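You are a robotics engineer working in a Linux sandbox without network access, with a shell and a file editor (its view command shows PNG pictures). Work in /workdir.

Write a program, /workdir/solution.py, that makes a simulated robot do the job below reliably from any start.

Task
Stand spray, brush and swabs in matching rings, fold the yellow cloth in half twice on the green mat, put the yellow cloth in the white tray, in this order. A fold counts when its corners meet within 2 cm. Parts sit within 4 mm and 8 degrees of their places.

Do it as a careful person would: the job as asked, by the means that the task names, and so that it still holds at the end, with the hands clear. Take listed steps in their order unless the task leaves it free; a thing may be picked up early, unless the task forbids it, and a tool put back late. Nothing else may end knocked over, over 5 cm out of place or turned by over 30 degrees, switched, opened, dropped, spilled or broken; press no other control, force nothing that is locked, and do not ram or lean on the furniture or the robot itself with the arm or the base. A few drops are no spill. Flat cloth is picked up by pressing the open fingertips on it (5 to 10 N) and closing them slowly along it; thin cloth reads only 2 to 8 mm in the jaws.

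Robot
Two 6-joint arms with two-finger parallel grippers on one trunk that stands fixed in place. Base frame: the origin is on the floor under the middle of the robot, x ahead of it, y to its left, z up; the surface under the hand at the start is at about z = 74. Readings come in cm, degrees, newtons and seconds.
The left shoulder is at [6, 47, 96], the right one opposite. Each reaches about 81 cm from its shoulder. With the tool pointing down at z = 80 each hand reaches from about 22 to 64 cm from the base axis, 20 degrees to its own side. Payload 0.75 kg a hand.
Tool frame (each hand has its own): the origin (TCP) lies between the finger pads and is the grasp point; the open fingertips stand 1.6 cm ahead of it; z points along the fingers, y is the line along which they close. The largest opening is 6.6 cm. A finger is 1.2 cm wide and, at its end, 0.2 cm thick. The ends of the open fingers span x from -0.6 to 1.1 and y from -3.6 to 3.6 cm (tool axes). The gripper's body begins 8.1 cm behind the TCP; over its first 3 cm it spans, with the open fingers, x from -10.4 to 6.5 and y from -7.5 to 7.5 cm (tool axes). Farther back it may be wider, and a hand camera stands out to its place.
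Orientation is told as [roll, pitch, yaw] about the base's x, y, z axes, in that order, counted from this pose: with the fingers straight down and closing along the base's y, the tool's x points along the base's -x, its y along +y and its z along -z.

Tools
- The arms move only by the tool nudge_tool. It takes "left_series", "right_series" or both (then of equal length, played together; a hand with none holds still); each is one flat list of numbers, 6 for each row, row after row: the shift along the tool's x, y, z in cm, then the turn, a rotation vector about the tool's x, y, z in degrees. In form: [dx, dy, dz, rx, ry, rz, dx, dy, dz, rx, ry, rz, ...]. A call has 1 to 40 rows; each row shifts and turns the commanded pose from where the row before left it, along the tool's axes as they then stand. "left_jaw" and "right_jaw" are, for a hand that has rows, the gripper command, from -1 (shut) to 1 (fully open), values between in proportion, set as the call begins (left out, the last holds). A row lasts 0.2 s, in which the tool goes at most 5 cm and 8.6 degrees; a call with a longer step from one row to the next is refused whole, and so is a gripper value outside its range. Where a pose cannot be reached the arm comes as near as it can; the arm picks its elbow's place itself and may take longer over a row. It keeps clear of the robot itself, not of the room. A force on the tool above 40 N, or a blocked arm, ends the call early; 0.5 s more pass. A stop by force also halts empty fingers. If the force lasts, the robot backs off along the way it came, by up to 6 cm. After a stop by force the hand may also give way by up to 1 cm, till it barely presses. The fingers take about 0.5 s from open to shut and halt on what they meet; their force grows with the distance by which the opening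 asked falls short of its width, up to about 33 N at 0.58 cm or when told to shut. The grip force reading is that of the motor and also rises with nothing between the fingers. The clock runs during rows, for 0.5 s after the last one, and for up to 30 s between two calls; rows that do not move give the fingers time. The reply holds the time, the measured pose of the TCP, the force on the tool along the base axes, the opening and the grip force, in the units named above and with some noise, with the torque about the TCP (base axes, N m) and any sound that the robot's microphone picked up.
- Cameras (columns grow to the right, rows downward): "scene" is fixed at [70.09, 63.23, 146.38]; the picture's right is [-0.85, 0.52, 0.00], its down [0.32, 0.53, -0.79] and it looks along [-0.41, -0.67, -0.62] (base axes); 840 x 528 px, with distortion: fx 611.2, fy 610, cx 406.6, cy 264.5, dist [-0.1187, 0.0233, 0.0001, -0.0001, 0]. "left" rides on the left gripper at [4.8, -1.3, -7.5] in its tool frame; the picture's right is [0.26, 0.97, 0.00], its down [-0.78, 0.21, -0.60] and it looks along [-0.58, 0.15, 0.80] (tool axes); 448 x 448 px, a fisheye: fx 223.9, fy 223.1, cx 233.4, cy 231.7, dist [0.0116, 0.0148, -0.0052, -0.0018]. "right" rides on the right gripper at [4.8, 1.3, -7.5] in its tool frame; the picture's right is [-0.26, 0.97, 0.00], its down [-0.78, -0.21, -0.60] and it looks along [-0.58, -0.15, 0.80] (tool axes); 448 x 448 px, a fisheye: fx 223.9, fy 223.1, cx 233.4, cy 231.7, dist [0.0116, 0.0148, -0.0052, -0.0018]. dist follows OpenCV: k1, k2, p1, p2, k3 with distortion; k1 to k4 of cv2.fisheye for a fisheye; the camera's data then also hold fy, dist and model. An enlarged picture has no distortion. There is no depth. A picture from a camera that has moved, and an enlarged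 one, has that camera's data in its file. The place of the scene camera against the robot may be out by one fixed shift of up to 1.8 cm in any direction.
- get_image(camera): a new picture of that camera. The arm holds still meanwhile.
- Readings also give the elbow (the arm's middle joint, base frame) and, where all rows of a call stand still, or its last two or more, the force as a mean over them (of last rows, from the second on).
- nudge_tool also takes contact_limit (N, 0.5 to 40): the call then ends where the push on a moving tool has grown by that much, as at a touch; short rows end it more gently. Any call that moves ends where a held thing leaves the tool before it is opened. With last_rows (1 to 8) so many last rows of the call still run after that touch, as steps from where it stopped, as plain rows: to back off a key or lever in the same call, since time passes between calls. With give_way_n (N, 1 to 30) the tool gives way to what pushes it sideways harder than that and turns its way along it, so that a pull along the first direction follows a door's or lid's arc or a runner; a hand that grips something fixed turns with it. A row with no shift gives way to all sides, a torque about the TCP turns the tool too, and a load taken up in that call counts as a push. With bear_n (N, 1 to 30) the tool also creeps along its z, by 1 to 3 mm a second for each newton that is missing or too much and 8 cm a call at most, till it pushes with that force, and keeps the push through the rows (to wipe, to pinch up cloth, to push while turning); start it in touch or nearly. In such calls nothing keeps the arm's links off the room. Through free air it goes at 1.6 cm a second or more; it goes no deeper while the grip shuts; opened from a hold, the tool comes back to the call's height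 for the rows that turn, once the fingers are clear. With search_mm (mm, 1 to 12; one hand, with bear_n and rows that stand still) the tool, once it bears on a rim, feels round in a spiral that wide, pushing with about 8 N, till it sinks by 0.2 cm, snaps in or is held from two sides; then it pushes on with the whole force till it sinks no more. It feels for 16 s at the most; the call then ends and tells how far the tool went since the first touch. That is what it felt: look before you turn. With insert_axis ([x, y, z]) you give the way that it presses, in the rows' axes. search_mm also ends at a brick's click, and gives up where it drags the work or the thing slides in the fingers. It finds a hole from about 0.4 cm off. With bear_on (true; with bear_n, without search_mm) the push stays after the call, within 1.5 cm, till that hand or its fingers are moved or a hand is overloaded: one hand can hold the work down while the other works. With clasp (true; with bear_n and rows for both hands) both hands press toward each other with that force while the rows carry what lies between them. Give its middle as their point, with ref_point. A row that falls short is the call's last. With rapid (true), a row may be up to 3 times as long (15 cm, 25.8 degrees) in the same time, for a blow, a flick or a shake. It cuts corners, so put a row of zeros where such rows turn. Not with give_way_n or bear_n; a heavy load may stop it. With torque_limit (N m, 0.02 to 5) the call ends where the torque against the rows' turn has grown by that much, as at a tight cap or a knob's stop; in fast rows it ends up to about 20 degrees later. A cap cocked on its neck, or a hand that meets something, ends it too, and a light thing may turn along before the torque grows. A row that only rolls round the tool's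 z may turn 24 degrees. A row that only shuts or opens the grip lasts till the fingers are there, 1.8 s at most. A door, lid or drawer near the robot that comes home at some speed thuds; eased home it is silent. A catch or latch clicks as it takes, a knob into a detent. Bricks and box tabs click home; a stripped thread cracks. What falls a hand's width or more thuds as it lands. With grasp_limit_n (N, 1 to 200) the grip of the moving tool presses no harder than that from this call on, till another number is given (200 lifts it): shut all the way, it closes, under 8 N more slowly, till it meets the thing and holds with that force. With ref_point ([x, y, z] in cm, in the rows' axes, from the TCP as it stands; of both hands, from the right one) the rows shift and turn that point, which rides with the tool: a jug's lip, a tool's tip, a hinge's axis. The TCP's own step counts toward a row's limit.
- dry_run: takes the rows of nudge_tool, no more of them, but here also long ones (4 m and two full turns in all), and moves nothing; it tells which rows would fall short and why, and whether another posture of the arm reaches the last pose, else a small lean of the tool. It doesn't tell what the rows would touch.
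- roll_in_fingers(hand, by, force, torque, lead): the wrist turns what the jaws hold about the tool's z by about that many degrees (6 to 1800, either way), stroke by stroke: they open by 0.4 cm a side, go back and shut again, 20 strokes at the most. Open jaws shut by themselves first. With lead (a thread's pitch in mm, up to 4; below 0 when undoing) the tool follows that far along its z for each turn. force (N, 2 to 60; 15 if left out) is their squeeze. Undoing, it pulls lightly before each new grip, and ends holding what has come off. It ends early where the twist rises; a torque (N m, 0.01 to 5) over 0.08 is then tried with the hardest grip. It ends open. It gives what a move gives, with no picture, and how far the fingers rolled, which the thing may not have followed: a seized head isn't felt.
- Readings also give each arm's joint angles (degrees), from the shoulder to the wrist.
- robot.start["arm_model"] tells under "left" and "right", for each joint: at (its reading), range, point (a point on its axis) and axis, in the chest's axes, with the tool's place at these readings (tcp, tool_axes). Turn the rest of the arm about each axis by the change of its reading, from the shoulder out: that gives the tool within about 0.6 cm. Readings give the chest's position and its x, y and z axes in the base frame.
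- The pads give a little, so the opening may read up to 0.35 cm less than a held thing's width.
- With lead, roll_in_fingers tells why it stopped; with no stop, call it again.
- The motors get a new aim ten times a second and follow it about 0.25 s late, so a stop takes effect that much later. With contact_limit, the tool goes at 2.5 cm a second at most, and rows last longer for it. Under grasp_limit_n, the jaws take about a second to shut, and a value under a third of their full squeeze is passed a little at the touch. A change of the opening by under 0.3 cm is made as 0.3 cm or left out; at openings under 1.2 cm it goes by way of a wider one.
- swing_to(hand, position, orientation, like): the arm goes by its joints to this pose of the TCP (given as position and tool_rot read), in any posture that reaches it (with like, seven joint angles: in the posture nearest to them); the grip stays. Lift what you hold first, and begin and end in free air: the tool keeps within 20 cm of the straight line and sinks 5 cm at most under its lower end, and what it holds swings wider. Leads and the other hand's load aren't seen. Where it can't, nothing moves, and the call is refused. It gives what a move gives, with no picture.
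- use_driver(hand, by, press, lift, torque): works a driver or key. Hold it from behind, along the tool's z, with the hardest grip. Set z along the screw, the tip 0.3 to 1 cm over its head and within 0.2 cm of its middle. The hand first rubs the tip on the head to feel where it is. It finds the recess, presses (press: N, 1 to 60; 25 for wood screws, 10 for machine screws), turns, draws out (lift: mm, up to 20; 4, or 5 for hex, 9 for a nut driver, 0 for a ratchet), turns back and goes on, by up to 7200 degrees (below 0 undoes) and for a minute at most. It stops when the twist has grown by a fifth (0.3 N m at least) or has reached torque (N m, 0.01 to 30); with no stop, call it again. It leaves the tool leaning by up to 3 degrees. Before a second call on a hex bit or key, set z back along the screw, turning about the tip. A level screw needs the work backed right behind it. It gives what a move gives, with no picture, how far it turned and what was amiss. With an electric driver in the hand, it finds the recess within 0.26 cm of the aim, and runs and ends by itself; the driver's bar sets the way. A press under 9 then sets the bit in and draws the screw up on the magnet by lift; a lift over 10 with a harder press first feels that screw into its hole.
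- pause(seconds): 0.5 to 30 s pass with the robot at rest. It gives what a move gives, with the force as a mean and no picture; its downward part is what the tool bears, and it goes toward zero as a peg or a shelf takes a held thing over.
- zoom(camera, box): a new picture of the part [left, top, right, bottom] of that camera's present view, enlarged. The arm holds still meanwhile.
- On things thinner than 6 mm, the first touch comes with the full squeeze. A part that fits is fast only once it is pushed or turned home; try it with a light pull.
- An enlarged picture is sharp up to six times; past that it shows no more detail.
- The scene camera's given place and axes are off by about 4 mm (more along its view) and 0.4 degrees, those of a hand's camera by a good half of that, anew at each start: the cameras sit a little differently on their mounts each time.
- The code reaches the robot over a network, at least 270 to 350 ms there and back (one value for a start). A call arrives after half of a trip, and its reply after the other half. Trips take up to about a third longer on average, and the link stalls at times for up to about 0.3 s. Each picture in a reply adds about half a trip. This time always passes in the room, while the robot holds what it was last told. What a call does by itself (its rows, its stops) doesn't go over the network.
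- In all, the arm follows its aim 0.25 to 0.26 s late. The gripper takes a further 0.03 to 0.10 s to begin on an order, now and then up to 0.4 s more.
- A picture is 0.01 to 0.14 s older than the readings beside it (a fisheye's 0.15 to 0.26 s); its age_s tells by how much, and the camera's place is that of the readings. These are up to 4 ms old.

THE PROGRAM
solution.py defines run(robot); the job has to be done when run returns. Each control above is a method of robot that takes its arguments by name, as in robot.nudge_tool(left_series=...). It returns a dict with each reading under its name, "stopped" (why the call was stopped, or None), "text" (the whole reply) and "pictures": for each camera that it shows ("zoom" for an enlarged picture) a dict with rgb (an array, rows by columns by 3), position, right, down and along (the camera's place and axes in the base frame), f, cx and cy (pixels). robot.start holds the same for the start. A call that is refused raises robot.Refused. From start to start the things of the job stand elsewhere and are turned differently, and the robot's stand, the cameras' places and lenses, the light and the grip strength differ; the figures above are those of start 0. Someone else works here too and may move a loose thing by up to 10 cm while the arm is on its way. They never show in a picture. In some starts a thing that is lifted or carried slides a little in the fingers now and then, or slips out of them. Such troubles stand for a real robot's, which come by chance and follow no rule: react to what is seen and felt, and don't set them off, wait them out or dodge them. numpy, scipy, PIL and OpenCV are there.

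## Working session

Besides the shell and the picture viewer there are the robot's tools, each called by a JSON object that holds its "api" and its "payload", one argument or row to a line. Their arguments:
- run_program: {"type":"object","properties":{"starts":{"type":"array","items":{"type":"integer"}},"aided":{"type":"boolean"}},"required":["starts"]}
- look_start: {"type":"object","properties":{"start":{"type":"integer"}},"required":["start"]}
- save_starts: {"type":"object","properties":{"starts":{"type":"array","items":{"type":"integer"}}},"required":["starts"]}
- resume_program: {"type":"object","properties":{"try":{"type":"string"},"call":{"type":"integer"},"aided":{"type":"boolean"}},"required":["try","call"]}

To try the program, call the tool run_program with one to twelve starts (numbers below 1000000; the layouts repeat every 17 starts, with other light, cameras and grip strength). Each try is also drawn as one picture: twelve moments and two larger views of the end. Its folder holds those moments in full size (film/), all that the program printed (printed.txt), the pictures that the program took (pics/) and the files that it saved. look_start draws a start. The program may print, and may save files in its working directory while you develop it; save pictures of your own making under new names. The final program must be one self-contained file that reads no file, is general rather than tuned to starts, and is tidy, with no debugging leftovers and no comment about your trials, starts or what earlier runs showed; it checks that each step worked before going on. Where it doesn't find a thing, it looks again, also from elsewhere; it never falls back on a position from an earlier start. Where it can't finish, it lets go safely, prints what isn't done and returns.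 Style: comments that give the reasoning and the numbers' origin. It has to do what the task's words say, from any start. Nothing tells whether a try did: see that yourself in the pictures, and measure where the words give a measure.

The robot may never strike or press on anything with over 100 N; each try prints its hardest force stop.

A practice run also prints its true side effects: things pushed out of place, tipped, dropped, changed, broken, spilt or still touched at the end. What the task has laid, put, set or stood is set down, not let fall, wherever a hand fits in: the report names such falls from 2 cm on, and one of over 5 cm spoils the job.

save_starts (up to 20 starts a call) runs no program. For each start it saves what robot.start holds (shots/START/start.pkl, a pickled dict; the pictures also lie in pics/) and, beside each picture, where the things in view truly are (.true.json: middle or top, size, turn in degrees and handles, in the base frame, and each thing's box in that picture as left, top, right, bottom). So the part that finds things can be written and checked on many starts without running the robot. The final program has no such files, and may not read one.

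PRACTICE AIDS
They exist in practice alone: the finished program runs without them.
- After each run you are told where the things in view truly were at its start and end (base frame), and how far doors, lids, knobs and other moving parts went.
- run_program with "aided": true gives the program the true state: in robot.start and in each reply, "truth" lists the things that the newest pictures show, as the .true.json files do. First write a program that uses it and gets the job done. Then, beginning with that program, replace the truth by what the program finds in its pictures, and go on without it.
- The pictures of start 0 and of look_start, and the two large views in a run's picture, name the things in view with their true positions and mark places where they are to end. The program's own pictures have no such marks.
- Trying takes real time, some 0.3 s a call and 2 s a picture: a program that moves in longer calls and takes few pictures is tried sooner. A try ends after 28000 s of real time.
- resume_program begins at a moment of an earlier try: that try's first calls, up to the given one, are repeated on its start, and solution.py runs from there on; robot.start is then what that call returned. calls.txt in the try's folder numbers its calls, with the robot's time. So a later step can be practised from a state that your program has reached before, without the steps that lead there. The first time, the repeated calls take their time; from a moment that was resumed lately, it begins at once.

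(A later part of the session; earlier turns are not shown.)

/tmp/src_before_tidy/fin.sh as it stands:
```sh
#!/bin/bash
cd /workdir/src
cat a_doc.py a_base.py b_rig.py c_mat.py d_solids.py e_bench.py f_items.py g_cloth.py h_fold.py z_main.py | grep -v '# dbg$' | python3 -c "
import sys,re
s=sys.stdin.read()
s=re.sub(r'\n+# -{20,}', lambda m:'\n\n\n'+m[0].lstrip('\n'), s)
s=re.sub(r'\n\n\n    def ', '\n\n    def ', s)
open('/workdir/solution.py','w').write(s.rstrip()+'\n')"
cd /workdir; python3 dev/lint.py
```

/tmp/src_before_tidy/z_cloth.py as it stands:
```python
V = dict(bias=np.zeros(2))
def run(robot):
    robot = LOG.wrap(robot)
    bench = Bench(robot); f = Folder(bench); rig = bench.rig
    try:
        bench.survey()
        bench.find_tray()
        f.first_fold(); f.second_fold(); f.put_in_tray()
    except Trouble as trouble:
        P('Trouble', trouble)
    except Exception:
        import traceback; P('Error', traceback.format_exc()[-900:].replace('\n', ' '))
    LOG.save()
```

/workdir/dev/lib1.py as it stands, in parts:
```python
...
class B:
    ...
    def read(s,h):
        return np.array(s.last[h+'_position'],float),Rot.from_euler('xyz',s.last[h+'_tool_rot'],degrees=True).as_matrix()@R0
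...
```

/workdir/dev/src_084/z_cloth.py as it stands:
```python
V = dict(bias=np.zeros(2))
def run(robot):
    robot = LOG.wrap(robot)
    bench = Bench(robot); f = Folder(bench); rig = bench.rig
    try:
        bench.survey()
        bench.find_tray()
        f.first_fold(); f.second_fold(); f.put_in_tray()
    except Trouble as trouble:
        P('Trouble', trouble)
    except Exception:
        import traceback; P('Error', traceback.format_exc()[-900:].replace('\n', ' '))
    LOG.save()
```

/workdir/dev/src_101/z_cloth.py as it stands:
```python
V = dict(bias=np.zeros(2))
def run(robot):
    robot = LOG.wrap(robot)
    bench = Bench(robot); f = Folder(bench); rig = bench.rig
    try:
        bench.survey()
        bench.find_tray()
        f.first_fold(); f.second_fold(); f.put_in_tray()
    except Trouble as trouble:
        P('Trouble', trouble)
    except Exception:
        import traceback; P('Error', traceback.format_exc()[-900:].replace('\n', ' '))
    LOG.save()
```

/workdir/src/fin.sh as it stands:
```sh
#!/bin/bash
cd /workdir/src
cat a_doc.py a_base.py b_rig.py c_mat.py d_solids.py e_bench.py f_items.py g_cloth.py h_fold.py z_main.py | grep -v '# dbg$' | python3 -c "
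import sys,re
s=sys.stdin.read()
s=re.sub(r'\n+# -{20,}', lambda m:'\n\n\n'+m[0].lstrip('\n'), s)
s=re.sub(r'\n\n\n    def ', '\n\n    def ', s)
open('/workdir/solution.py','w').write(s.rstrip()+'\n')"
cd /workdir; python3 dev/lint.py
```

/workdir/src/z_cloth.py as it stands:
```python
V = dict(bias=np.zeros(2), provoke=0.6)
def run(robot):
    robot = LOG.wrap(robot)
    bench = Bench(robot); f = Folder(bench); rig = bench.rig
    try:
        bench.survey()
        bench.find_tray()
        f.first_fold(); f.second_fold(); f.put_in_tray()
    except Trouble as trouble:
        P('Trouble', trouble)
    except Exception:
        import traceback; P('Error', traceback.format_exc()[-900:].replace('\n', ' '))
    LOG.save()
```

{"api": "run_program", "payload": {
  "starts": [100226,100227,100216,100162,100167,100192,100165,100214,100222,100206],
  "aided": true
}}

```text
start 100226: the program ran to its end; ended at 355 s after 220 calls; force stops 0; side effects: none; picture: runs/103_start100226/film.png
truly, at the start (base frame, cm): screen spray middle [59.4, -21.9, 79.6], turned -11.0 degrees; dust brush middle [61.1, -36.8, 78.2], turned 155.0 degrees; swab tube middle [58.9, -27.8, 78.0], turned -26.0 degrees; yellow cloth middle [45.3, 7.2, 74.3], its own corners [[26.5, 21.6, 74.3], [31.0, -10.4, 74.3], [63.0, -6.6, 74.3], [58.5, 25.4, 74.3]], 100% lying open; green mat top [47.3, 8.0, 74.2], turned 90.0 degrees; white tray top [39.1, -25.0, 74.4], turned 90.0 degrees; minus contact middle [35.6, -83.1, 75.5], turned -90.0 degrees; bridge contact middle [42.2, -83.1, 75.5], turned -90.0 degrees; contact rest middle [44.8, -85.5, 74.5], turned -90.0 degrees; lower battery shell middle [44.8, -64.0, 74.6], turned -90.0 degrees; white tray middle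 [41.8, -25.0, 75.7], turned -90.0 degrees; upper battery shell middle [56.3, -64.0, 74.7], turned -90.0 degrees; battery cell middle [34.8, -43.0, 75.5], turned -90.0 degrees
truly, at the end (base frame, cm): screen spray middle [59.4, -21.9, 79.6], turned -11.0 degrees; dust brush middle [61.1, -36.8, 78.2], turned 155.0 degrees; swab tube middle [58.9, -27.8, 78.0], turned -26.0 degrees; yellow cloth middle [38.4, -26.0, 74.9], its own corners [[45.7, -17.8, 74.5], [45.7, -18.5, 75.0], [46.0, -18.3, 74.8], [45.4, -17.5, 74.6]], 26% lying open; green mat top [47.3, 8.0, 74.2], turned 90.0 degrees; white tray top [39.1, -25.0, 74.4], turned 90.0 degrees; white tray middle [41.8, -25.0, 75.7], turned -90.0 degrees; port board middle [48.8, 58.8, 75.6], turned -90.0 degrees; battery cell middle [50.8, -43.0, 75.5], turned -90.0 degrees; battery cell middle [54.8, -43.0, 75.5], turned 90.0 degrees; battery cell middle [46.8, -43.0, 75.5], turned -90.0 degrees; battery cell middle [42.8, -43.0, 75.5], turned 90.0 degrees; cell rest middle [44.8, -43.0, 74.5], turned -90.0 degrees; loudspeaker middle [54.7, 58.8, 75.7], turned -90.0 degrees; battery cell middle [38.8, -43.0, 75.5], turned 90.0 degrees; phone battery middle [48.7, 65.4, 75.7], turned -90.0 degrees

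start 100227: the program ran to its end; ended at 345 s after 213 calls; force stops 0; side effects: none; picture: runs/103_start100227/film.png
truly, at the start (base frame, cm): screen spray middle [67.5, -30.7, 79.6], turned 66.0 degrees; dust brush middle [62.2, -31.6, 78.2], turned 88.0 degrees; swab tube middle [62.9, -17.7, 78.0], turned 175.0 degrees; yellow cloth middle [49.0, 7.6, 74.3], its own corners [[30.0, 21.7, 74.3], [34.9, -10.2, 74.3], [66.9, -6.0, 74.3], [62.0, 26.0, 74.3]], 100% lying open; green mat top [47.3, 8.0, 74.2], turned 90.0 degrees; white tray top [39.1, -25.0, 74.4], turned 90.0 degrees; white tray middle [41.8, -25.0, 75.7], turned -90.0 degrees; battery cell middle [38.8, -43.0, 75.5], turned 90.0 degrees; battery cell middle [42.8, -43.0, 75.5], turned 90.0 degrees; battery cell middle [34.8, -43.0, 75.5], turned -90.0 degrees; battery cell middle [46.8, -43.0, 75.5], turned -90.0 degrees; cell rest middle [44.8, -43.0, 74.5], turned -90.0 degrees; battery cell middle [50.8, -43.0, 75.5], turned -90.0 degrees; battery cell middle [54.8, -43.0, 75.5], turned 90.0 degrees
truly, at the end (base frame, cm): screen spray middle [67.5, -30.7, 79.6], turned 66.0 degrees; dust brush middle [62.2, -31.6, 78.2], turned 88.0 degrees; swab tube middle [62.9, -17.7, 78.0], turned 175.0 degrees; yellow cloth middle [38.8, -25.9, 74.9], its own corners [[46.8, -17.8, 74.5], [46.5, -18.2, 75.0], [46.2, -17.9, 74.9], [45.9, -17.7, 74.7]], 27% lying open; green mat top [47.3, 8.0, 74.2], turned 90.0 degrees; white tray top [39.1, -25.0, 74.4], turned 90.0 degrees; white tray middle [41.8, -25.0, 75.7], turned -90.0 degrees; port board middle [48.8, 58.8, 75.6], turned -90.0 degrees; battery cell middle [50.8, -43.0, 75.5], turned -90.0 degrees;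 battery cell middle [54.8, -43.0, 75.5], turned 90.0 degrees; battery cell middle [46.8, -43.0, 75.5], turned -90.0 degrees; battery cell middle [42.8, -43.0, 75.5], turned 90.0 degrees; cell rest middle [44.8, -43.0, 74.5], turned -90.0 degrees; loudspeaker middle [54.7, 58.8, 75.7], turned -90.0 degrees; battery cell middle [38.8, -43.0, 75.5], turned 90.0 degrees; phone battery middle [48.7, 65.4, 75.7], turned -90.0 degrees

start 100216: the program ran to its end; ended at 332 s after 202 calls; force stops 0; side effects: none; picture: runs/103_start100216/film.png
truly, at the start (base frame, cm): screen spray middle [67.2, -24.4, 79.6], turned -13.0 degrees; dust brush middle [61.3, -25.4, 78.2], turned -84.0 degrees; swab tube middle [62.6, -31.8, 78.0], turned 173.0 degrees; yellow cloth middle [46.0, 10.0, 74.3], its own corners [[29.6, 26.9, 74.3], [29.3, -5.4, 74.3], [61.6, -6.2, 74.3], [61.8, 26.1, 74.3]], 100% lying open; green mat top [47.3, 8.0, 74.2], turned 90.0 degrees; white tray top [39.1, -25.0, 74.4], turned 90.0 degrees; white tray middle [41.8, -25.0, 75.7], turned -90.0 degrees; battery cell middle [42.8, -43.0, 75.5], turned 90.0 degrees; battery cell middle [38.8, -43.0, 75.5], turned 90.0 degrees; battery cell middle [46.8, -43.0, 75.5], turned -90.0 degrees; battery cell middle [34.8, -43.0, 75.5], turned -90.0 degrees; cell rest middle [44.8, -43.0, 74.5], turned -90.0 degrees; battery cell middle [50.8, -43.0, 75.5], turned -90.0 degrees; battery cell middle [54.8, -43.0, 75.5], turned 90.0 degrees
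truly, at the end (base frame, cm): screen spray middle [67.2, -24.4, 79.6], turned -13.0 degrees; dust brush middle [61.3, -25.4, 78.2], turned -84.0 degrees; swab tube middle [62.6, -31.8, 78.0], turned 173.0 degrees; yellow cloth middle [38.8, -25.2, 74.9], its own corners [[46.6, -17.6, 74.5], [46.5, -17.4, 75.0], [46.8, -17.6, 74.8], [46.1, -17.4, 74.7]], 27% lying open; green mat top [47.3, 8.0, 74.2], turned 90.0 degrees; white tray top [39.1, -25.0, 74.4], turned 90.0 degrees; white tray middle [41.8, -25.0, 75.7], turned -90.0 degrees; port board middle [48.8, 58.8, 75.6], turned -90.0 degrees; battery cell middle [50.8, -43.0, 75.5], turned -90.0 degrees; battery cell middle [54.8, -43.0, 75.5], turned 90.0 degrees; battery cell middle [46.8, -43.0, 75.5], turned -90.0 degrees; battery cell middle [42.8, -43.0, 75.5], turned 90.0 degrees; cell rest middle [44.8, -43.0, 74.5], turned -90.0 degrees; loudspeaker middle [54.7, 58.8, 75.7], turned -90.0 degrees; battery cell middle [38.8, -43.0, 75.5], turned 90.0 degrees; phone battery middle [48.7, 65.4, 75.7], turned -90.0 degrees

start 100162: the program ran to its end; ended at 293 s after 182 calls; force stops 0; side effects: none; picture: runs/103_start100162/film.png
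truly, at the start (base frame, cm): screen spray middle [65.6, -42.1, 79.6], turned 99.0 degrees; dust brush middle [62.4, -29.7, 78.2], turned -149.0 degrees; swab tube middle [59.4, -42.3, 78.0], turned 51.0 degrees; yellow cloth middle [46.4, 0.3, 74.3], its own corners [[29.2, 16.6, 74.3], [30.3, -15.7, 74.3], [62.6, -15.3, 74.3], [61.5, 17.0, 74.3]], 100% lying open; green mat top [47.3, -2.0, 74.2], turned 90.0 degrees; white tray top [39.1, -35.0, 74.4], turned 90.0 degrees; white tray middle [41.8, -35.0, 75.7], turned -90.0 degrees; battery cell middle [38.8, -53.0, 75.5], turned 90.0 degrees; battery cell middle [34.8, -53.0, 75.5], turned -90.0 degrees; battery cell middle [42.8, -53.0, 75.5], turned 90.0 degrees; battery cell middle [46.8, -53.0, 75.5], turned -90.0 degrees; cell rest middle [44.8, -53.0, 74.5], turned -90.0 degrees; battery cell middle [50.8, -53.0, 75.5], turned -90.0 degrees; battery cell middle [54.8, -53.0, 75.5], turned 90.0 degrees
truly, at the end (base frame, cm): screen spray middle [65.6, -42.1, 79.6], turned 99.0 degrees; dust brush middle [62.4, -29.7, 78.2], turned -149.0 degrees; swab tube middle [59.4, -42.3, 78.0], turned 51.0 degrees; yellow cloth middle [39.1, -35.3, 74.9], its own corners [[47.4, -28.2, 74.5], [47.4, -27.9, 75.0], [47.3, -27.5, 74.8], [46.8, -28.2, 74.7]], 26% lying open; green mat top [47.3, -2.0, 74.2], turned 90.0 degrees; white tray top [39.1, -35.0, 74.4], turned 90.0 degrees; white tray middle [41.8, -35.0, 75.7], turned -90.0 degrees; port board middle [48.8, 48.8, 75.6], turned -90.0 degrees; battery cell middle [50.8, -53.0, 75.5], turned -90.0 degrees; battery cell middle [54.8, -53.0, 75.5], turned 90.0 degrees; battery cell middle [46.8, -53.0, 75.5], turned -90.0 degrees; battery cell middle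 [42.8, -53.0, 75.5], turned 90.0 degrees; cell rest middle [44.8, -53.0, 74.5], turned -90.0 degrees; battery cell middle [38.8, -53.0, 75.5], turned 90.0 degrees; loudspeaker middle [54.7, 48.8, 75.7], turned -90.0 degrees; phone battery middle [48.7, 55.4, 75.7], turned -90.0 degrees

start 100167: the program ran to its end; ended at 346 s after 201 calls; force stops 0; side effects: none; picture: runs/103_start100167/film.png
truly, at the start (base frame, cm): screen spray middle [63.0, -22.0, 79.6], turned 85.0 degrees; dust brush middle [58.3, -20.8, 78.2], turned 3.0 degrees; swab tube middle [67.3, -28.1, 78.0], turned 127.0 degrees; yellow cloth middle [45.0, 7.6, 74.3], its own corners [[26.7, 22.7, 74.3], [30.0, -9.4, 74.3], [62.2, -6.9, 74.3], [58.9, 25.3, 74.3]], 100% lying open; green mat top [47.3, 8.0, 74.2], turned 90.0 degrees; white tray top [39.1, -25.0, 74.4], turned 90.0 degrees; white tray middle [41.8, -25.0, 75.7], turned -90.0 degrees; battery cell middle [34.8, -43.0, 75.5], turned -90.0 degrees; battery cell middle [38.8, -43.0, 75.5], turned 90.0 degrees; battery cell middle [42.8, -43.0, 75.5], turned 90.0 degrees; battery cell middle [46.8, -43.0, 75.5], turned -90.0 degrees; cell rest middle [44.8, -43.0, 74.5], turned -90.0 degrees; battery cell middle [50.8, -43.0, 75.5], turned -90.0 degrees; battery cell middle [54.8, -43.0, 75.5], turned 90.0 degrees
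truly, at the end (base frame, cm): screen spray middle [63.0, -22.0, 79.6], turned 85.0 degrees; dust brush middle [58.3, -20.8, 78.2], turned 3.0 degrees; swab tube middle [67.3, -28.1, 78.0], turned 127.0 degrees; yellow cloth middle [39.6, -25.3, 74.9], its own corners [[47.8, -18.1, 74.5], [48.3, -18.8, 74.9], [47.4, -17.2, 75.0], [47.2, -18.2, 74.7]], 27% lying open; green mat top [47.3, 8.0, 74.2], turned 90.0 degrees; white tray top [39.1, -25.0, 74.4], turned 90.0 degrees; white tray middle [41.8, -25.0, 75.7], turned -90.0 degrees; port board middle [48.8, 58.8, 75.6], turned -90.0 degrees; battery cell middle [50.8, -43.0, 75.5], turned -90.0 degrees; battery cell middle [54.8, -43.0, 75.5], turned 90.0 degrees; battery cell middle [46.8, -43.0, 75.5], turned -90.0 degrees; battery cell middle [42.8, -43.0, 75.5], turned 90.0 degrees; cell rest middle [44.8, -43.0, 74.5], turned -90.0 degrees; battery cell middle [38.8, -43.0, 75.5], turned 90.0 degrees; loudspeaker middle [54.7, 58.8, 75.7], turned -90.0 degrees; phone battery middle [48.7, 65.4, 75.7], turned -90.0 degrees

start 100192: the program ran to its end; ended at 325 s after 204 calls; force stops 0; side effects: none; picture: runs/103_start100192/film.png
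truly, at the start (base frame, cm): screen spray middle [59.4, -21.9, 79.6], turned -11.0 degrees; dust brush middle [61.1, -36.8, 78.2], turned 155.0 degrees; swab tube middle [58.9, -27.8, 78.0], turned -26.0 degrees; yellow cloth middle [45.3, 7.2, 74.3], its own corners [[26.5, 21.6, 74.3], [31.0, -10.4, 74.3], [63.0, -6.6, 74.3], [58.5, 25.4, 74.3]], 100% lying open; green mat top [47.3, 8.0, 74.2], turned 90.0 degrees; white tray top [39.1, -25.0, 74.4], turned 90.0 degrees; battery cell middle [38.8, -43.0, 75.5], turned 90.0 degrees; battery cell middle [34.8, -43.0, 75.5], turned -90.0 degrees; battery cell middle [42.8, -43.0, 75.5], turned 90.0 degrees; white tray middle [41.8, -25.0, 75.7], turned -90.0 degrees; battery cell middle [46.8, -43.0, 75.5], turned -90.0 degrees; cell rest middle [44.8, -43.0, 74.5], turned -90.0 degrees; battery cell middle [50.8, -43.0, 75.5], turned -90.0 degrees; battery cell middle [54.8, -43.0, 75.5], turned 90.0 degrees; lower battery shell middle [44.8, -64.0, 74.6], turned -90.0 degrees; upper battery shell middle [56.3, -64.0, 74.7], turned -90.0 degrees
truly, at the end (base frame, cm): screen spray middle [59.4, -21.9, 79.6], turned -11.0 degrees; dust brush middle [61.1, -36.8, 78.2], turned 155.0 degrees; swab tube middle [58.9, -27.8, 78.0], turned -26.0 degrees; yellow cloth middle [39.0, -25.3, 74.9], its own corners [[46.5, -17.6, 74.5], [46.7, -17.6, 75.0], [46.4, -16.6, 74.8], [46.0, -17.4, 74.7]], 27% lying open; green mat top [47.3, 8.0, 74.2], turned 90.0 degrees; white tray top [39.1, -25.0, 74.4], turned 90.0 degrees; white tray middle [41.8, -25.0, 75.7], turned -90.0 degrees; port board middle [48.8, 58.8, 75.6], turned -90.0 degrees; battery cell middle [50.8, -43.0, 75.5], turned -90.0 degrees; battery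 cell middle [54.8, -43.0, 75.5], turned 90.0 degrees; battery cell middle [46.8, -43.0, 75.5], turned -90.0 degrees; battery cell middle [42.8, -43.0, 75.5], turned 90.0 degrees; cell rest middle [44.8, -43.0, 74.5], turned -90.0 degrees; battery cell middle [38.8, -43.0, 75.5], turned 90.0 degrees; loudspeaker middle [54.7, 58.8, 75.7], turned -90.0 degrees; battery cell middle [34.8, -43.0, 75.5], turned -90.0 degrees

start 100165: the program ran to its end; ended at 356 s after 220 calls; force stops 0; side effects: none; picture: runs/103_start100165/film.png
truly, at the start (base frame, cm): screen spray middle [67.2, -24.3, 79.6], turned -13.0 degrees; dust brush middle [61.3, -25.3, 78.2], turned -84.0 degrees; swab tube middle [62.6, -31.8, 78.0], turned 173.0 degrees; yellow cloth middle [46.0, 10.0, 74.3], its own corners [[29.5, 27.0, 74.3], [29.3, -5.4, 74.3], [61.6, -6.2, 74.3], [61.8, 26.1, 74.3]], 100% lying open; green mat top [47.3, 8.0, 74.2], turned 90.0 degrees; white tray top [39.1, -25.0, 74.4], turned 90.0 degrees; minus contact middle [35.6, -83.1, 75.5], turned -90.0 degrees; bridge contact middle [42.2, -83.1, 75.5], turned -90.0 degrees; contact rest middle [44.8, -85.5, 74.5], turned -90.0 degrees; white tray middle [41.8, -25.0, 75.7], turned -90.0 degrees; lower battery shell middle [44.8, -64.0, 74.6], turned -90.0 degrees
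truly, at the end (base frame, cm): screen spray middle [67.2, -24.3, 79.6], turned -13.0 degrees; dust brush middle [61.3, -25.3, 78.2], turned -84.0 degrees; swab tube middle [62.6, -31.8, 78.0], turned 173.0 degrees; yellow cloth middle [38.4, -25.9, 74.8], its own corners [[45.9, -17.4, 74.5], [45.8, -18.3, 75.0], [46.0, -18.1, 74.8], [45.0, -17.4, 74.7]], 27% lying open; green mat top [47.3, 8.0, 74.2], turned 90.0 degrees; white tray top [39.1, -25.0, 74.4], turned 90.0 degrees; white tray middle [41.8, -25.0, 75.7], turned -90.0 degrees; port board middle [48.8, 58.8, 75.6], turned -90.0 degrees; battery cell middle [50.8, -43.0, 75.5], turned -90.0 degrees; battery cell middle [54.8, -43.0, 75.5], turned 90.0 degrees; battery cell middle [46.8, -43.0, 75.5], turned -90.0 degrees; battery cell middle [42.8, -43.0, 75.5], turned 90.0 degrees; cell rest middle [44.8, -43.0, 74.5], turned -90.0 degrees; battery cell middle [38.8, -43.0, 75.5], turned 90.0 degrees; loudspeaker middle [54.7, 58.8, 75.7], turned -90.0 degrees; phone battery middle [48.7, 65.4, 75.7], turned -90.0 degrees

start 100214: the program ran to its end; ended at 323 s after 202 calls; force stops 0; side effects: none; picture: runs/103_start100214/film.png
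truly, at the start (base frame, cm): screen spray middle [60.2, -24.7, 79.6], turned 162.0 degrees; dust brush middle [66.1, -20.2, 78.2], turned 82.0 degrees; swab tube middle [71.7, -24.4, 78.0], turned -24.0 degrees; yellow cloth middle [45.5, 6.0, 74.3], its own corners [[27.3, 21.2, 74.3], [30.4, -11.0, 74.3], [62.6, -8.6, 74.3], [59.5, 23.6, 74.3]], 100% lying open; green mat top [47.3, 8.0, 74.2], turned 90.0 degrees; white tray top [39.1, -25.0, 74.4], turned 90.0 degrees; white tray middle [41.8, -25.0, 75.7], turned -90.0 degrees; battery cell middle [34.8, -43.0, 75.5], turned -90.0 degrees; battery cell middle [38.8, -43.0, 75.5], turned 90.0 degrees; battery cell middle [42.8, -43.0, 75.5], turned 90.0 degrees; battery cell middle [46.8, -43.0, 75.5], turned -90.0 degrees; cell rest middle [44.8, -43.0, 74.5], turned -90.0 degrees; battery cell middle [50.8, -43.0, 75.5], turned -90.0 degrees; battery cell middle [54.8, -43.0, 75.5], turned 90.0 degrees
truly, at the end (base frame, cm): screen spray middle [60.2, -24.7, 79.6], turned 162.0 degrees; dust brush middle [66.1, -20.2, 78.2], turned 82.0 degrees; swab tube middle [71.7, -24.4, 78.0], turned -24.0 degrees; yellow cloth middle [38.6, -25.2, 74.9], its own corners [[46.6, -17.9, 74.5], [46.8, -17.7, 74.9], [46.4, -16.7, 74.8], [45.8, -18.1, 74.7]], 27% lying open; green mat top [47.3, 8.0, 74.2], turned 90.0 degrees; white tray top [39.1, -25.0, 74.4], turned 90.0 degrees; white tray middle [41.8, -25.0, 75.7], turned -90.0 degrees; port board middle [48.8, 58.8, 75.6], turned -90.0 degrees; battery cell middle [50.8, -43.0, 75.5], turned -90.0 degrees; battery cell middle [54.8, -43.0, 75.5], turned 90.0 degrees; battery cell middle [46.8, -43.0, 75.5], turned -90.0 degrees; battery cell middle [42.8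, -43.0, 75.5], turned 90.0 degrees; cell rest middle [44.8, -43.0, 74.5], turned -90.0 degrees; battery cell middle [38.8, -43.0, 75.5], turned 90.0 degrees; loudspeaker middle [54.7, 58.8, 75.7], turned -90.0 degrees; phone battery middle [48.7, 65.4, 75.7], turned -90.0 degrees

start 100222: the program ran to its end; ended at 329 s after 200 calls; force stops 0; side effects: none; picture: runs/103_start100222/film.png
truly, at the start (base frame, cm): screen spray middle [67.1, -28.9, 79.6], turned -89.0 degrees; dust brush middle [61.1, -39.8, 78.2], turned 88.0 degrees; swab tube middle [60.5, -25.8, 78.0], turned -92.0 degrees; yellow cloth middle [49.2, 7.8, 74.3], its own corners [[32.6, 24.6, 74.3], [32.7, -7.7, 74.3], [65.0, -8.3, 74.3], [64.9, 24.0, 74.3]], 100% lying open; green mat top [47.3, 8.0, 74.2], turned 90.0 degrees; white tray top [39.1, -25.0, 74.4], turned 90.0 degrees; battery cell middle [46.8, -43.0, 75.5], turned -90.0 degrees; battery cell middle [42.8, -43.0, 75.5], turned 90.0 degrees; battery cell middle [50.8, -43.0, 75.5], turned -90.0 degrees; battery cell middle [38.8, -43.0, 75.5], turned 90.0 degrees; cell rest middle [44.8, -43.0, 74.5], turned -90.0 degrees; battery cell middle [54.8, -43.0, 75.5], turned 90.0 degrees; battery cell middle [34.8, -43.0, 75.5], turned -90.0 degrees; white tray middle [41.8, -25.0, 75.7], turned -90.0 degrees; lower battery shell middle [44.8, -64.0, 74.6], turned -90.0 degrees; upper battery shell middle [56.3, -64.0, 74.7], turned -90.0 degrees
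truly, at the end (base frame, cm): screen spray middle [67.1, -28.9, 79.6], turned -89.0 degrees; dust brush middle [61.1, -39.8, 78.2], turned 88.0 degrees; swab tube middle [60.5, -25.8, 78.0], turned -92.0 degrees; yellow cloth middle [38.9, -25.6, 74.9], its own corners [[46.9, -18.0, 74.5], [47.2, -18.4, 74.9], [47.1, -18.1, 74.8], [46.0, -18.0, 74.7]], 27% lying open; green mat top [47.3, 8.0, 74.2], turned 90.0 degrees; white tray top [39.1, -25.0, 74.4], turned 90.0 degrees; white tray middle [41.8, -25.0, 75.7], turned -90.0 degrees; port board middle [48.8, 58.8, 75.6], turned -90.0 degrees; battery cell middle [50.8, -43.0, 75.5], turned -90.0 degrees; battery cell middle [54.8, -43.0, 75.5], turned 90.0 degrees; battery cell middle [46.8, -43.0, 75.5], turned -90.0 degrees; battery cell middle [42.8, -43.0, 75.5], turned 90.0 degrees; cell rest middle [44.8, -43.0, 74.5], turned -90.0 degrees; loudspeaker middle [54.7, 58.8, 75.7], turned -90.0 degrees; battery cell middle [38.8, -43.0, 75.5], turned 90.0 degrees; phone battery middle [48.7, 65.4, 75.7], turned -90.0 degrees

start 100206: the program ran to its end; ended at 355 s after 221 calls; force stops 0; side effects: none; picture: runs/103_start100206/film.png
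truly, at the start (base frame, cm): screen spray middle [59.1, -27.2, 79.6], turned 175.0 degrees; dust brush middle [71.4, -20.6, 78.2], turned 16.0 degrees; swab tube middle [63.7, -17.4, 78.0], turned 33.0 degrees; yellow cloth middle [46.0, 5.9, 74.3], its own corners [[28.0, 21.3, 74.3], [30.7, -10.9, 74.3], [62.9, -8.9, 74.3], [60.3, 23.3, 74.3]], 100% lying open; green mat top [47.3, 8.0, 74.2], turned 90.0 degrees; white tray top [39.1, -25.0, 74.4], turned 90.0 degrees; white tray middle [41.8, -25.0, 75.7], turned -90.0 degrees; battery cell middle [34.8, -43.0, 75.5], turned -90.0 degrees; battery cell middle [38.8, -43.0, 75.5], turned 90.0 degrees; battery cell middle [42.8, -43.0, 75.5], turned 90.0 degrees; battery cell middle [46.8, -43.0, 75.5], turned -90.0 degrees; cell rest middle [44.8, -43.0, 74.5], turned -90.0 degrees; battery cell middle [50.8, -43.0, 75.5], turned -90.0 degrees; battery cell middle [54.8, -43.0, 75.5], turned 90.0 degrees
truly, at the end (base frame, cm): screen spray middle [59.1, -27.2, 79.6], turned 175.0 degrees; dust brush middle [71.4, -20.6, 78.2], turned 16.0 degrees; swab tube middle [63.7, -17.4, 78.0], turned 33.0 degrees; yellow cloth middle [38.8, -25.1, 74.9], its own corners [[46.6, -17.4, 74.5], [46.5, -17.4, 75.0], [46.5, -17.3, 74.9], [46.0, -17.1, 74.6]], 26% lying open; green mat top [47.3, 8.0, 74.2], turned 90.0 degrees; white tray top [39.1, -25.0, 74.4], turned 90.0 degrees; white tray middle [41.8, -25.0, 75.7], turned -90.0 degrees; port board middle [48.8, 58.8, 75.6], turned -90.0 degrees; battery cell middle [50.8, -43.0, 75.5], turned -90.0 degrees; battery cell middle [54.8, -43.0, 75.5], turned 90.0 degrees; battery cell middle [46.8, -43.0, 75.5], turned -90.0 degrees; battery cell middle [42.8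, -43.0, 75.5], turned 90.0 degrees; cell rest middle [44.8, -43.0, 74.5], turned -90.0 degrees; loudspeaker middle [54.7, 58.8, 75.7], turned -90.0 degrees; battery cell middle [38.8, -43.0, 75.5], turned 90.0 degrees; phone battery middle [48.7, 65.4, 75.7], turned -90.0 degrees
```

```bash
cd /workdir; cat > dev/sq.py <<'E'
import glob,re,sys,numpy as np
np.set_printoptions(precision=1,suppress=True,linewidth=200)
for d in sorted(glob.glob(f'runs/{sys.argv[1]}_*/out.txt')):
    print(d.split('start')[1].split('/')[0])
    L=open(d).read().split('\n'); cur=''
    for i,l in enumerate(L):
        v=[np.array(x.split(),float) for x in re.findall(r'\[([^\]]*)\]',l)] if 'lips' in l and 'None' not in l else None
        if v and 'lips left' in l: cur=f'   L {v[0]} w {v[1][2]}'
        elif v and 'lips right' in l: print(cur,f'R {v[0]} w {v[1][2]}', next((x.split('DRAG1')[1] for x in L[i+1:i+3] if 'DRAG1' in x),''))
        elif 'EVEN' in l: print('   ',L[i-1].split('TOP')[-1].split('c0')[0],'| seen',l.split('EVEN')[1])
        elif re.search('Trouble|Error|text:|None',l): print('   ',l[:150])
E
python3 dev/sq.py 103
```

```text
100162
   L [-0.7 -2.7] w 1.3 R [-0.8 -2.6] w 2.2  l[1.4 3.3] r[1.4 2.1]
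   L [0.3 0.1] w -0.4 R [ 0.5 -0.4] w -5.4  r[-0.  -2.3]
   L [-1.  -0.3] w -0.9 R [-0.9 -2.6] w 1.0  l[0.3 0. ] r[0.3 2.4]
   L [-0.5 -0.5] w -1.1 R [-0.  -0.2] w -0.5 
     a [-0.5 -0.3 -1. ] b [-0.6 -0.4 -0.4] z [0.4 0.5] max 1.2  | seen  [1.1 0.3 1.1]
     a [-0.   0.3 -0. ] b [-0.6 -0.4 -0.3] z [0.3 0.5] max 0.6  | seen  [-0.2  0.2  0.6]
     a [0.  0.7 0.3] b [-0.6 -0.1  0. ] z [0.3 0.5] max 0.9  | seen  [ 0.6 -0.1  0.5]
100165
   L [-0.8 -2.6] w 1.0 R [-0.8 -2.5] w 1.8  l[1.4 3.2] r[1.4 2.1]
   L [0.3 0.3] w -0.8 R [ 0.5 -0.5] w -6.0  r[-0.  -2.3]
   L [-0.9  0.5] w -0.5 R [-0.7 -2.4] w -3.4  r[ 0.  -2.3]
   L [-2.5  0.3] w -0.6 R [-2.  -5.3] w 1.9  l[1.4 0. ] r[1.4 5.1]
   L [-0.8 -0.1] w -1.0 R [0.1 0. ] w -1.3  l[0.5 0.2] r[0.5 0. ]
   L [ 0.1 -0.6] w -0.9 R [0.5 0.3] w -2.1 
     a [ 0.2 -0.4 -0.5] b [-1.  -0.  -0.7] z [0.3 0.5] max 1.2  | seen  [0.6 0.7 0.8]
     a [ 0.3 -0.   0. ] b [-0.9  0.4  0. ] z [0.3 0.5] max 1.3  | seen  [-0.1  0.2  0.1]
     a [ 0.  -0.7 -0.9] b [-0.9  0.1 -0.1] z [0.3 0.5] max 1.2  | seen  [ 1.  -0.   0.8]
100167
   L [-0.7 -2.6] w 1.3 R [-0.7 -2.7] w 1.8  l[1.2 3.2] r[1.2 2.3]
   L [0.2 0. ] w -0.5 R [ 0.4 -0.5] w -5.7  r[-0.  -2.3]
   L [-0.9  0.1] w -0.6 R [-0.8 -2.5] w -3.3  r[-0.  -2.3]
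   L [-2.1 -0.1] w -0.5 R [-1.7 -5. ] w 2.0  l[1.2 0. ] r[1.2 4.7]
   L [-0.8 -0.3] w -1.0 R [-0.  -0.2] w -1.6 
     a [-0.6  0.2 -0.9] b [-0.7 -0.9 -0.4] z [0.3 0.5] max 1.2  | seen  [1.  0.4 0.9]
     a [-0.1  0.8 -0.2] b [-0.6 -0.7  0. ] z [0.4 0.4] max 1.2  | seen  [ 1.  -0.8  1.2]
     a [-0.1  0.9 -0.7] b [-0.6 -0.4  0.5] z [0.5 0.4] max 1.8  | seen  [ 1.6 -1.   2. ]
100192
   L [-0.9 -2.7] w -1.0 R [-1.  -2.5] w 2.5  l[1.8 3.4] r[1.8 2.2]
   L [0.8 0.2] w -0.4 R [ 0.8 -0.3] w -6.4  r[ 0.  -2.3]
   L [-0.5  0.2] w -0.4 R [-0.3 -2.2] w -3.4  r[-0.  -2.3]
   L [-1.8  0.5] w -0.4 R [-1.6 -4.2] w -1.4  l[ 1.1 -0. ] r[1.1 4. ]
   L [-0.5 -0. ] w -0.7 R [-0.1 -0. ] w -1.9 
     a [-0.2  0.4 -0.6] b [-0.9 -0.7 -0.7] z [0.4 0.5] max 1.0  | seen  [0.7 0.8 0.9]
     a [0.3 0.9 0.1] b [-0.4 -0.2  0. ] z [0.4 0.5] max 1.0  | seen  [ 1.  -0.3  0.8]
     a [ 0.2  1.  -0. ] b [-0.5 -0.1  0.2] z [0.3 0.5] max 1.1  | seen  [ 1.2 -0.3  1. ]
100206
   L [-0.9 -3. ] w 1.7 R [-0.8 -2.6] w 2.0  l[1.5 3.6] r[1.5 2.3]
   L [0.3 0.3] w -0.7 R [ 0.7 -0.6] w -6.1  r[-0.  -2.3]
   L [-0.8  0.3] w -0.7 R [-0.6 -2.5] w -3.3  r[-0.  -2.3]
   L [-2.1  0.2] w -0.8 R [-1.6 -4.9] w -2.0  l[ 1. -0.] r[1.  4.9]
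   L [-0.9  0. ] w -1.2 R [0.1 0.1] w -1.2  l[0.7 0.2] r[0.7 0. ]
   L [-0.2 -0.2] w -0.9 R [0.6 0.4] w -1.4 
     a [-0.1 -0.8 -1.2] b [-0.5  0.1 -0.1] z [0.3 0.5] max 1.3  | seen  [ 1.4 -0.1  1.2]
     a [ 0.3  0.  -0.2] b [-0.6  0.  -0.2] z [0.3 0.5] max 0.8  | seen  [ 0.1 -0.   0.1]
     a [0.3 0.1 0. ] b [-0.6 -0.1 -0.1] z [0.4 0.5] max 0.7  | seen  [0.1 0.2 0.1]
100214
   L [-1.  -2.3] w 0.4 R [-0.9 -2.6] w 2.3  l[1.6 2.9] r[1.6 2.1]
   L [0.5 0.3] w -0.6 R [ 0.8 -0.6] w -5.9  r[ 0.  -2.3]
   L [-0.4  0. ] w -0.4 R [-0.1 -1.8] w -3.9  r[-0.  -2.3]
   L [-1.8  0.2] w -0.5 R [-1.4 -4.1] w -1.5  l[0.9 0. ] r[0.9 4. ]
   L [-0.7 -0.1] w -0.8 R [0. 0.] w -1.2 
     a [-0.4  0.4 -0.8] b [-0.6 -0.3  0. ] z [0.3 0.5] max 1.3  | seen  [ 1.3 -0.4  1.2]
     a [-0.1  0.9 -0.1] b [-0.6 -0.3 -0.1] z [0.3 0.4] max 1.0  | seen  [ 1.1 -0.4  1. ]
     a [-0.2  1.2  0.2] b [-0.8 -0.2  0.2] z [0.3 0.4] max 1.5  | seen  [ 1.2 -0.5  1.1]
100216
   L [-0.8 -2.8] w 1.6 R [-0.8 -2.7] w 1.9  l[1.4 3.4] r[1.4 2.3]
   L [0.6 0.1] w -0.6 R [ 0.8 -0.5] w -6.3  r[-0.  -2.3]
   L [-0.6  0.2] w -0.6 R [-0.5 -2.4] w -3.5  r[-0.  -2.3]
   L [-1.9  0.1] w -0.7 R [-1.4 -5.1] w 0.4  l[0.8 0. ] r[0.8 5.2]
   L [-0.7 -0.1] w -1.4 R [0.2 0.5] w -0.8 
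     a [-0.4 -0.8 -0.9] b [-0.5  0.1 -0.4] z [0.3 0.5] max 1.1  | seen  [1.  0.4 0.9]
     a [0.3 0.1 0.1] b [-0.4  0.3 -0.1] z [0.3 0.5] max 0.8  | seen  [-0.1  0.5  0.3]
     a [ 0.2 -0.   0.2] b [-0.5  0.2 -0.1] z [0.3 0.5] max 0.7  | seen  [-0.2  0.2  0.2]
100222
   L [-0.7 -2.5] w 1.2 R [-0.7 -2.5] w 1.9  l[1.2 3. ] r[1.2 2.2]
   L [0.2 0.3] w -0.6 R [ 0.6 -0.5] w -5.7  r[ 0.  -2.3]
   L [-1.   0.1] w -0.4 R [-0.8 -2.6] w -3.1  r[-0.  -2.3]
   L [-2.3 -0.1] w -0.6 R [-1.8 -5.3] w 2.2  l[1.4 0. ] r[1.4 5.2]
   L [-0.5 -0.6] w -0.6 R [0.5 0.1] w -0.9 
     a [-0.3 -0.3 -0.8] b [-0.8 -0.1 -0.3] z [0.3 0.5] max 1.0  | seen  [0.9 0.2 0.8]
     a [0.1 0.3 0.1] b [-0.9 -0.2 -0.3] z [0.3 0.5] max 0.9  | seen  [-0.1  0.1  0.3]
     a [ 0.  -0.1 -0.4] b [-0.9  0.2  0.3] z [0.3 0.4] max 1.3  | seen  [ 0.3 -0.3  0.3]
100226
   L [-1.1 -2.6] w 1.6 R [-1.  -2.7] w 2.2  l[1.8 3.3] r[1.8 2.4]
   L [0.7 0.2] w -0.3 R [ 0.9 -0.2] w -6.7  r[ 0.  -2.3]
   L [-0.6  0.3] w -0.3 R [-0.4 -2.3] w -3.7  r[-0.  -2.3]
   L [-2.1  0.5] w -0.3 R [-1.6 -4.9] w -1.1  l[1.2 0. ] r[1.2 4.8]
   L [-0.9  0.2] w -0.5 R [-0.1  0.1] w -1.8  l[0.7 0.2] r[0.7 0. ]
   L [ 0.  -0.1] w -0.4 R [0.4 0.3] w -2.1 
     a [ 0.1 -0.6 -1. ] b [-0.5  0.1 -0.6] z [0.3 0.5] max 1.3  | seen  [1.2 0.6 1.2]
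     a [ 0.5 -0.  -0.2] b [-0.3  0.4 -0.1] z [0.4 0.5] max 0.9  | seen  [ 0.9 -0.3  1. ]
     a [ 0.3 -0.5 -0.7] b [-0.3  0.3 -0. ] z [0.3 0.5] max 1.1  | seen  [ 1.2 -0.5  1.1]
100227
    #18 t=30    text: stopped in row 1 (right hand): the held thing left the tool; the commanded pose is now the measured one ['stopped in row 1 (right ha
    #19 t=33    text: None ['right hand out of reach, approached as far as the arm can: row 8 (row 8: joint 2 at its end (1 is at the shoulder); short by 
   L [-0.8 -2.7] w 1.2 R [-0.8 -2.6] w 2.1  l[1.1 3.2] r[1.1 2.2]
   L [ 0.1 -0.3] w -0.6 R [ 0.2 -0.5] w -5.3  r[ 0.  -2.3]
   L [-1.3  0.1] w -0.4 R [-1.2 -2.9] w -2.8  r[-0.  -2.3]
   L [-2.4 -0.1] w -0.4 R [-2.  -5.7] w 2.8  l[1.4 0. ] r[1.4 5.6]
   L [-0.6 -0.5] w -0.9 R [0.2 0.2] w -0.9 
     a [-0.3 -0.3 -1. ] b [-0.8 -0.6 -0.4] z [0.4 0.5] max 1.2  | seen  [1.2 0.5 1.1]
     a [ 0.   0.2 -0.2] b [-0.8 -0.5 -0.1] z [0.4 0.4] max 0.8  | seen  [-0.   0.1  0. ]
     a [ 0.1 -0.1 -0.4] b [-0.9 -0.6 -0.3] z [0.4 0.5] max 0.9  | seen  [0.4 0.2 0.3]
```

```bash
cd /workdir/src; sed -i 's/, provoke=0.6//' z_cloth.py; mkdir -p ../dev/src_104; cp *.py ../dev/src_104/; ./fin.sh; cd ..; awk 'length>120' solution.py | head; grep -n "dbg\|LOG\|P(\|V\[\|V\.get" solution.py | head; cp solution.py /tmp/solution_104.py; grep -n "def square_up" -A42 solution.py
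```

```text
2158 lines
undefined []
unused []
unused attrs set()
local unused drawn {'t'}
local unused landed {'t'}
1886:    def square_up(self):
1887-        """Check the first fold, and slide its top layer to rights. Returns the cloth as it then lies."""
1888-        aside = ASIDE
1889-        for rounds_left in range(7, -1, -1):
1890-            sheet, views = self.see(2)
1891-            ends = [self.lips(sheet, hand, view) for hand, view in zip(self.rig.hands, views)]
1892-            if any(end is None for end in ends):
1893-                continue
1894-            tops, spines, within, short, wider = map(np.array, zip(*ends))
1895-            # A top layer that is too long hides the bottom one, but it makes the fold wider by half of its excess.
1896-            # The nip's ridge takes up some 1.3 cm of that excess, and a width within 0.5 cm of right tells nothing.
1897-            beyond = np.where(short > 0.45, np.minimum([0, SLACK] - short, 0), (2 * wider + 1.3) * (wider > 0.5))
1898-            # A spine that curls over at the right end makes the fold look narrow, and would spoil the next pinch.
1899-            # The layer is then stroked back to about where it was laid, and drawn anew, less far to the left.
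1900-            if wider[1] < -1.1 and rounds_left > 3:
1901-                beyond[1], aside = 1.3, ASIDE + 0.15
1902-            miss = within[0] - within[1] - aside
1903-            good = -0.7 < min(beyond) and max(beyond) <= 0 and abs(miss) < 0.45
1904-            if good or (rounds_left < 3 and max(np.hypot(beyond, miss)) < 1.5):
1905-                return sheet
1906-            # The cloth buckles ahead of a finger, so it is always drawn from the side that it is to go to.
1907-            if max(beyond) > 0:
1908-                # Too far back does no harm: a layer that falls short can be drawn exactly to its place.
1909-                strokes = {hand: (spine + sheet.away * (excess + 2.5), -sheet.away * (excess + 1))
1910-                           for hand, spine, excess in zip(self.rig.hands, spines, beyond) if excess > 0}
1911-            else:
1912-                # Measured: the layer follows sideways by five sixths, and swerves toward the shorter stroke by a
1913-                # fifth of the difference. Drawn sideways, it also turns: its leading corner loses a third of the way.
1914-                miss = 1.2 * miss + (beyond[1] - beyond[0]) / 5
1915-                turned = miss - 0.5 * (beyond[0] - beyond[1])
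1916-                strokes = {hand: (top - (sheet.left * hand.side + sheet.away) * 3,
1917-                                  sheet.left * miss + sheet.away * (max(turned * hand.side, 0) / 3 - excess))
1918-                           for hand, top, excess in zip(self.rig.hands, tops, beyond)}
1919-            self.drag(strokes, MAT_TOP + 2 * LAYER)
1920-        raise Trouble("the corners of the first fold don't meet")
1921-
1922-    # ---- The second fold. The right hand takes the right end of the spine, where it gets both layers. It
1923-    # turns that corner over along a diagonal, and then swings it round to the left end of the spine, so that
1924-    # the crease rolls on to the middle line and the free corners follow, drawn out flat.
1925-
1926-    def pinch(self, hand, find_rim, rim, out, layers, depth, roll, force):
1927-        """Pinch all layers at a folded edge: one fingertip pins them, the other sweeps in over the mat.
1928-
```

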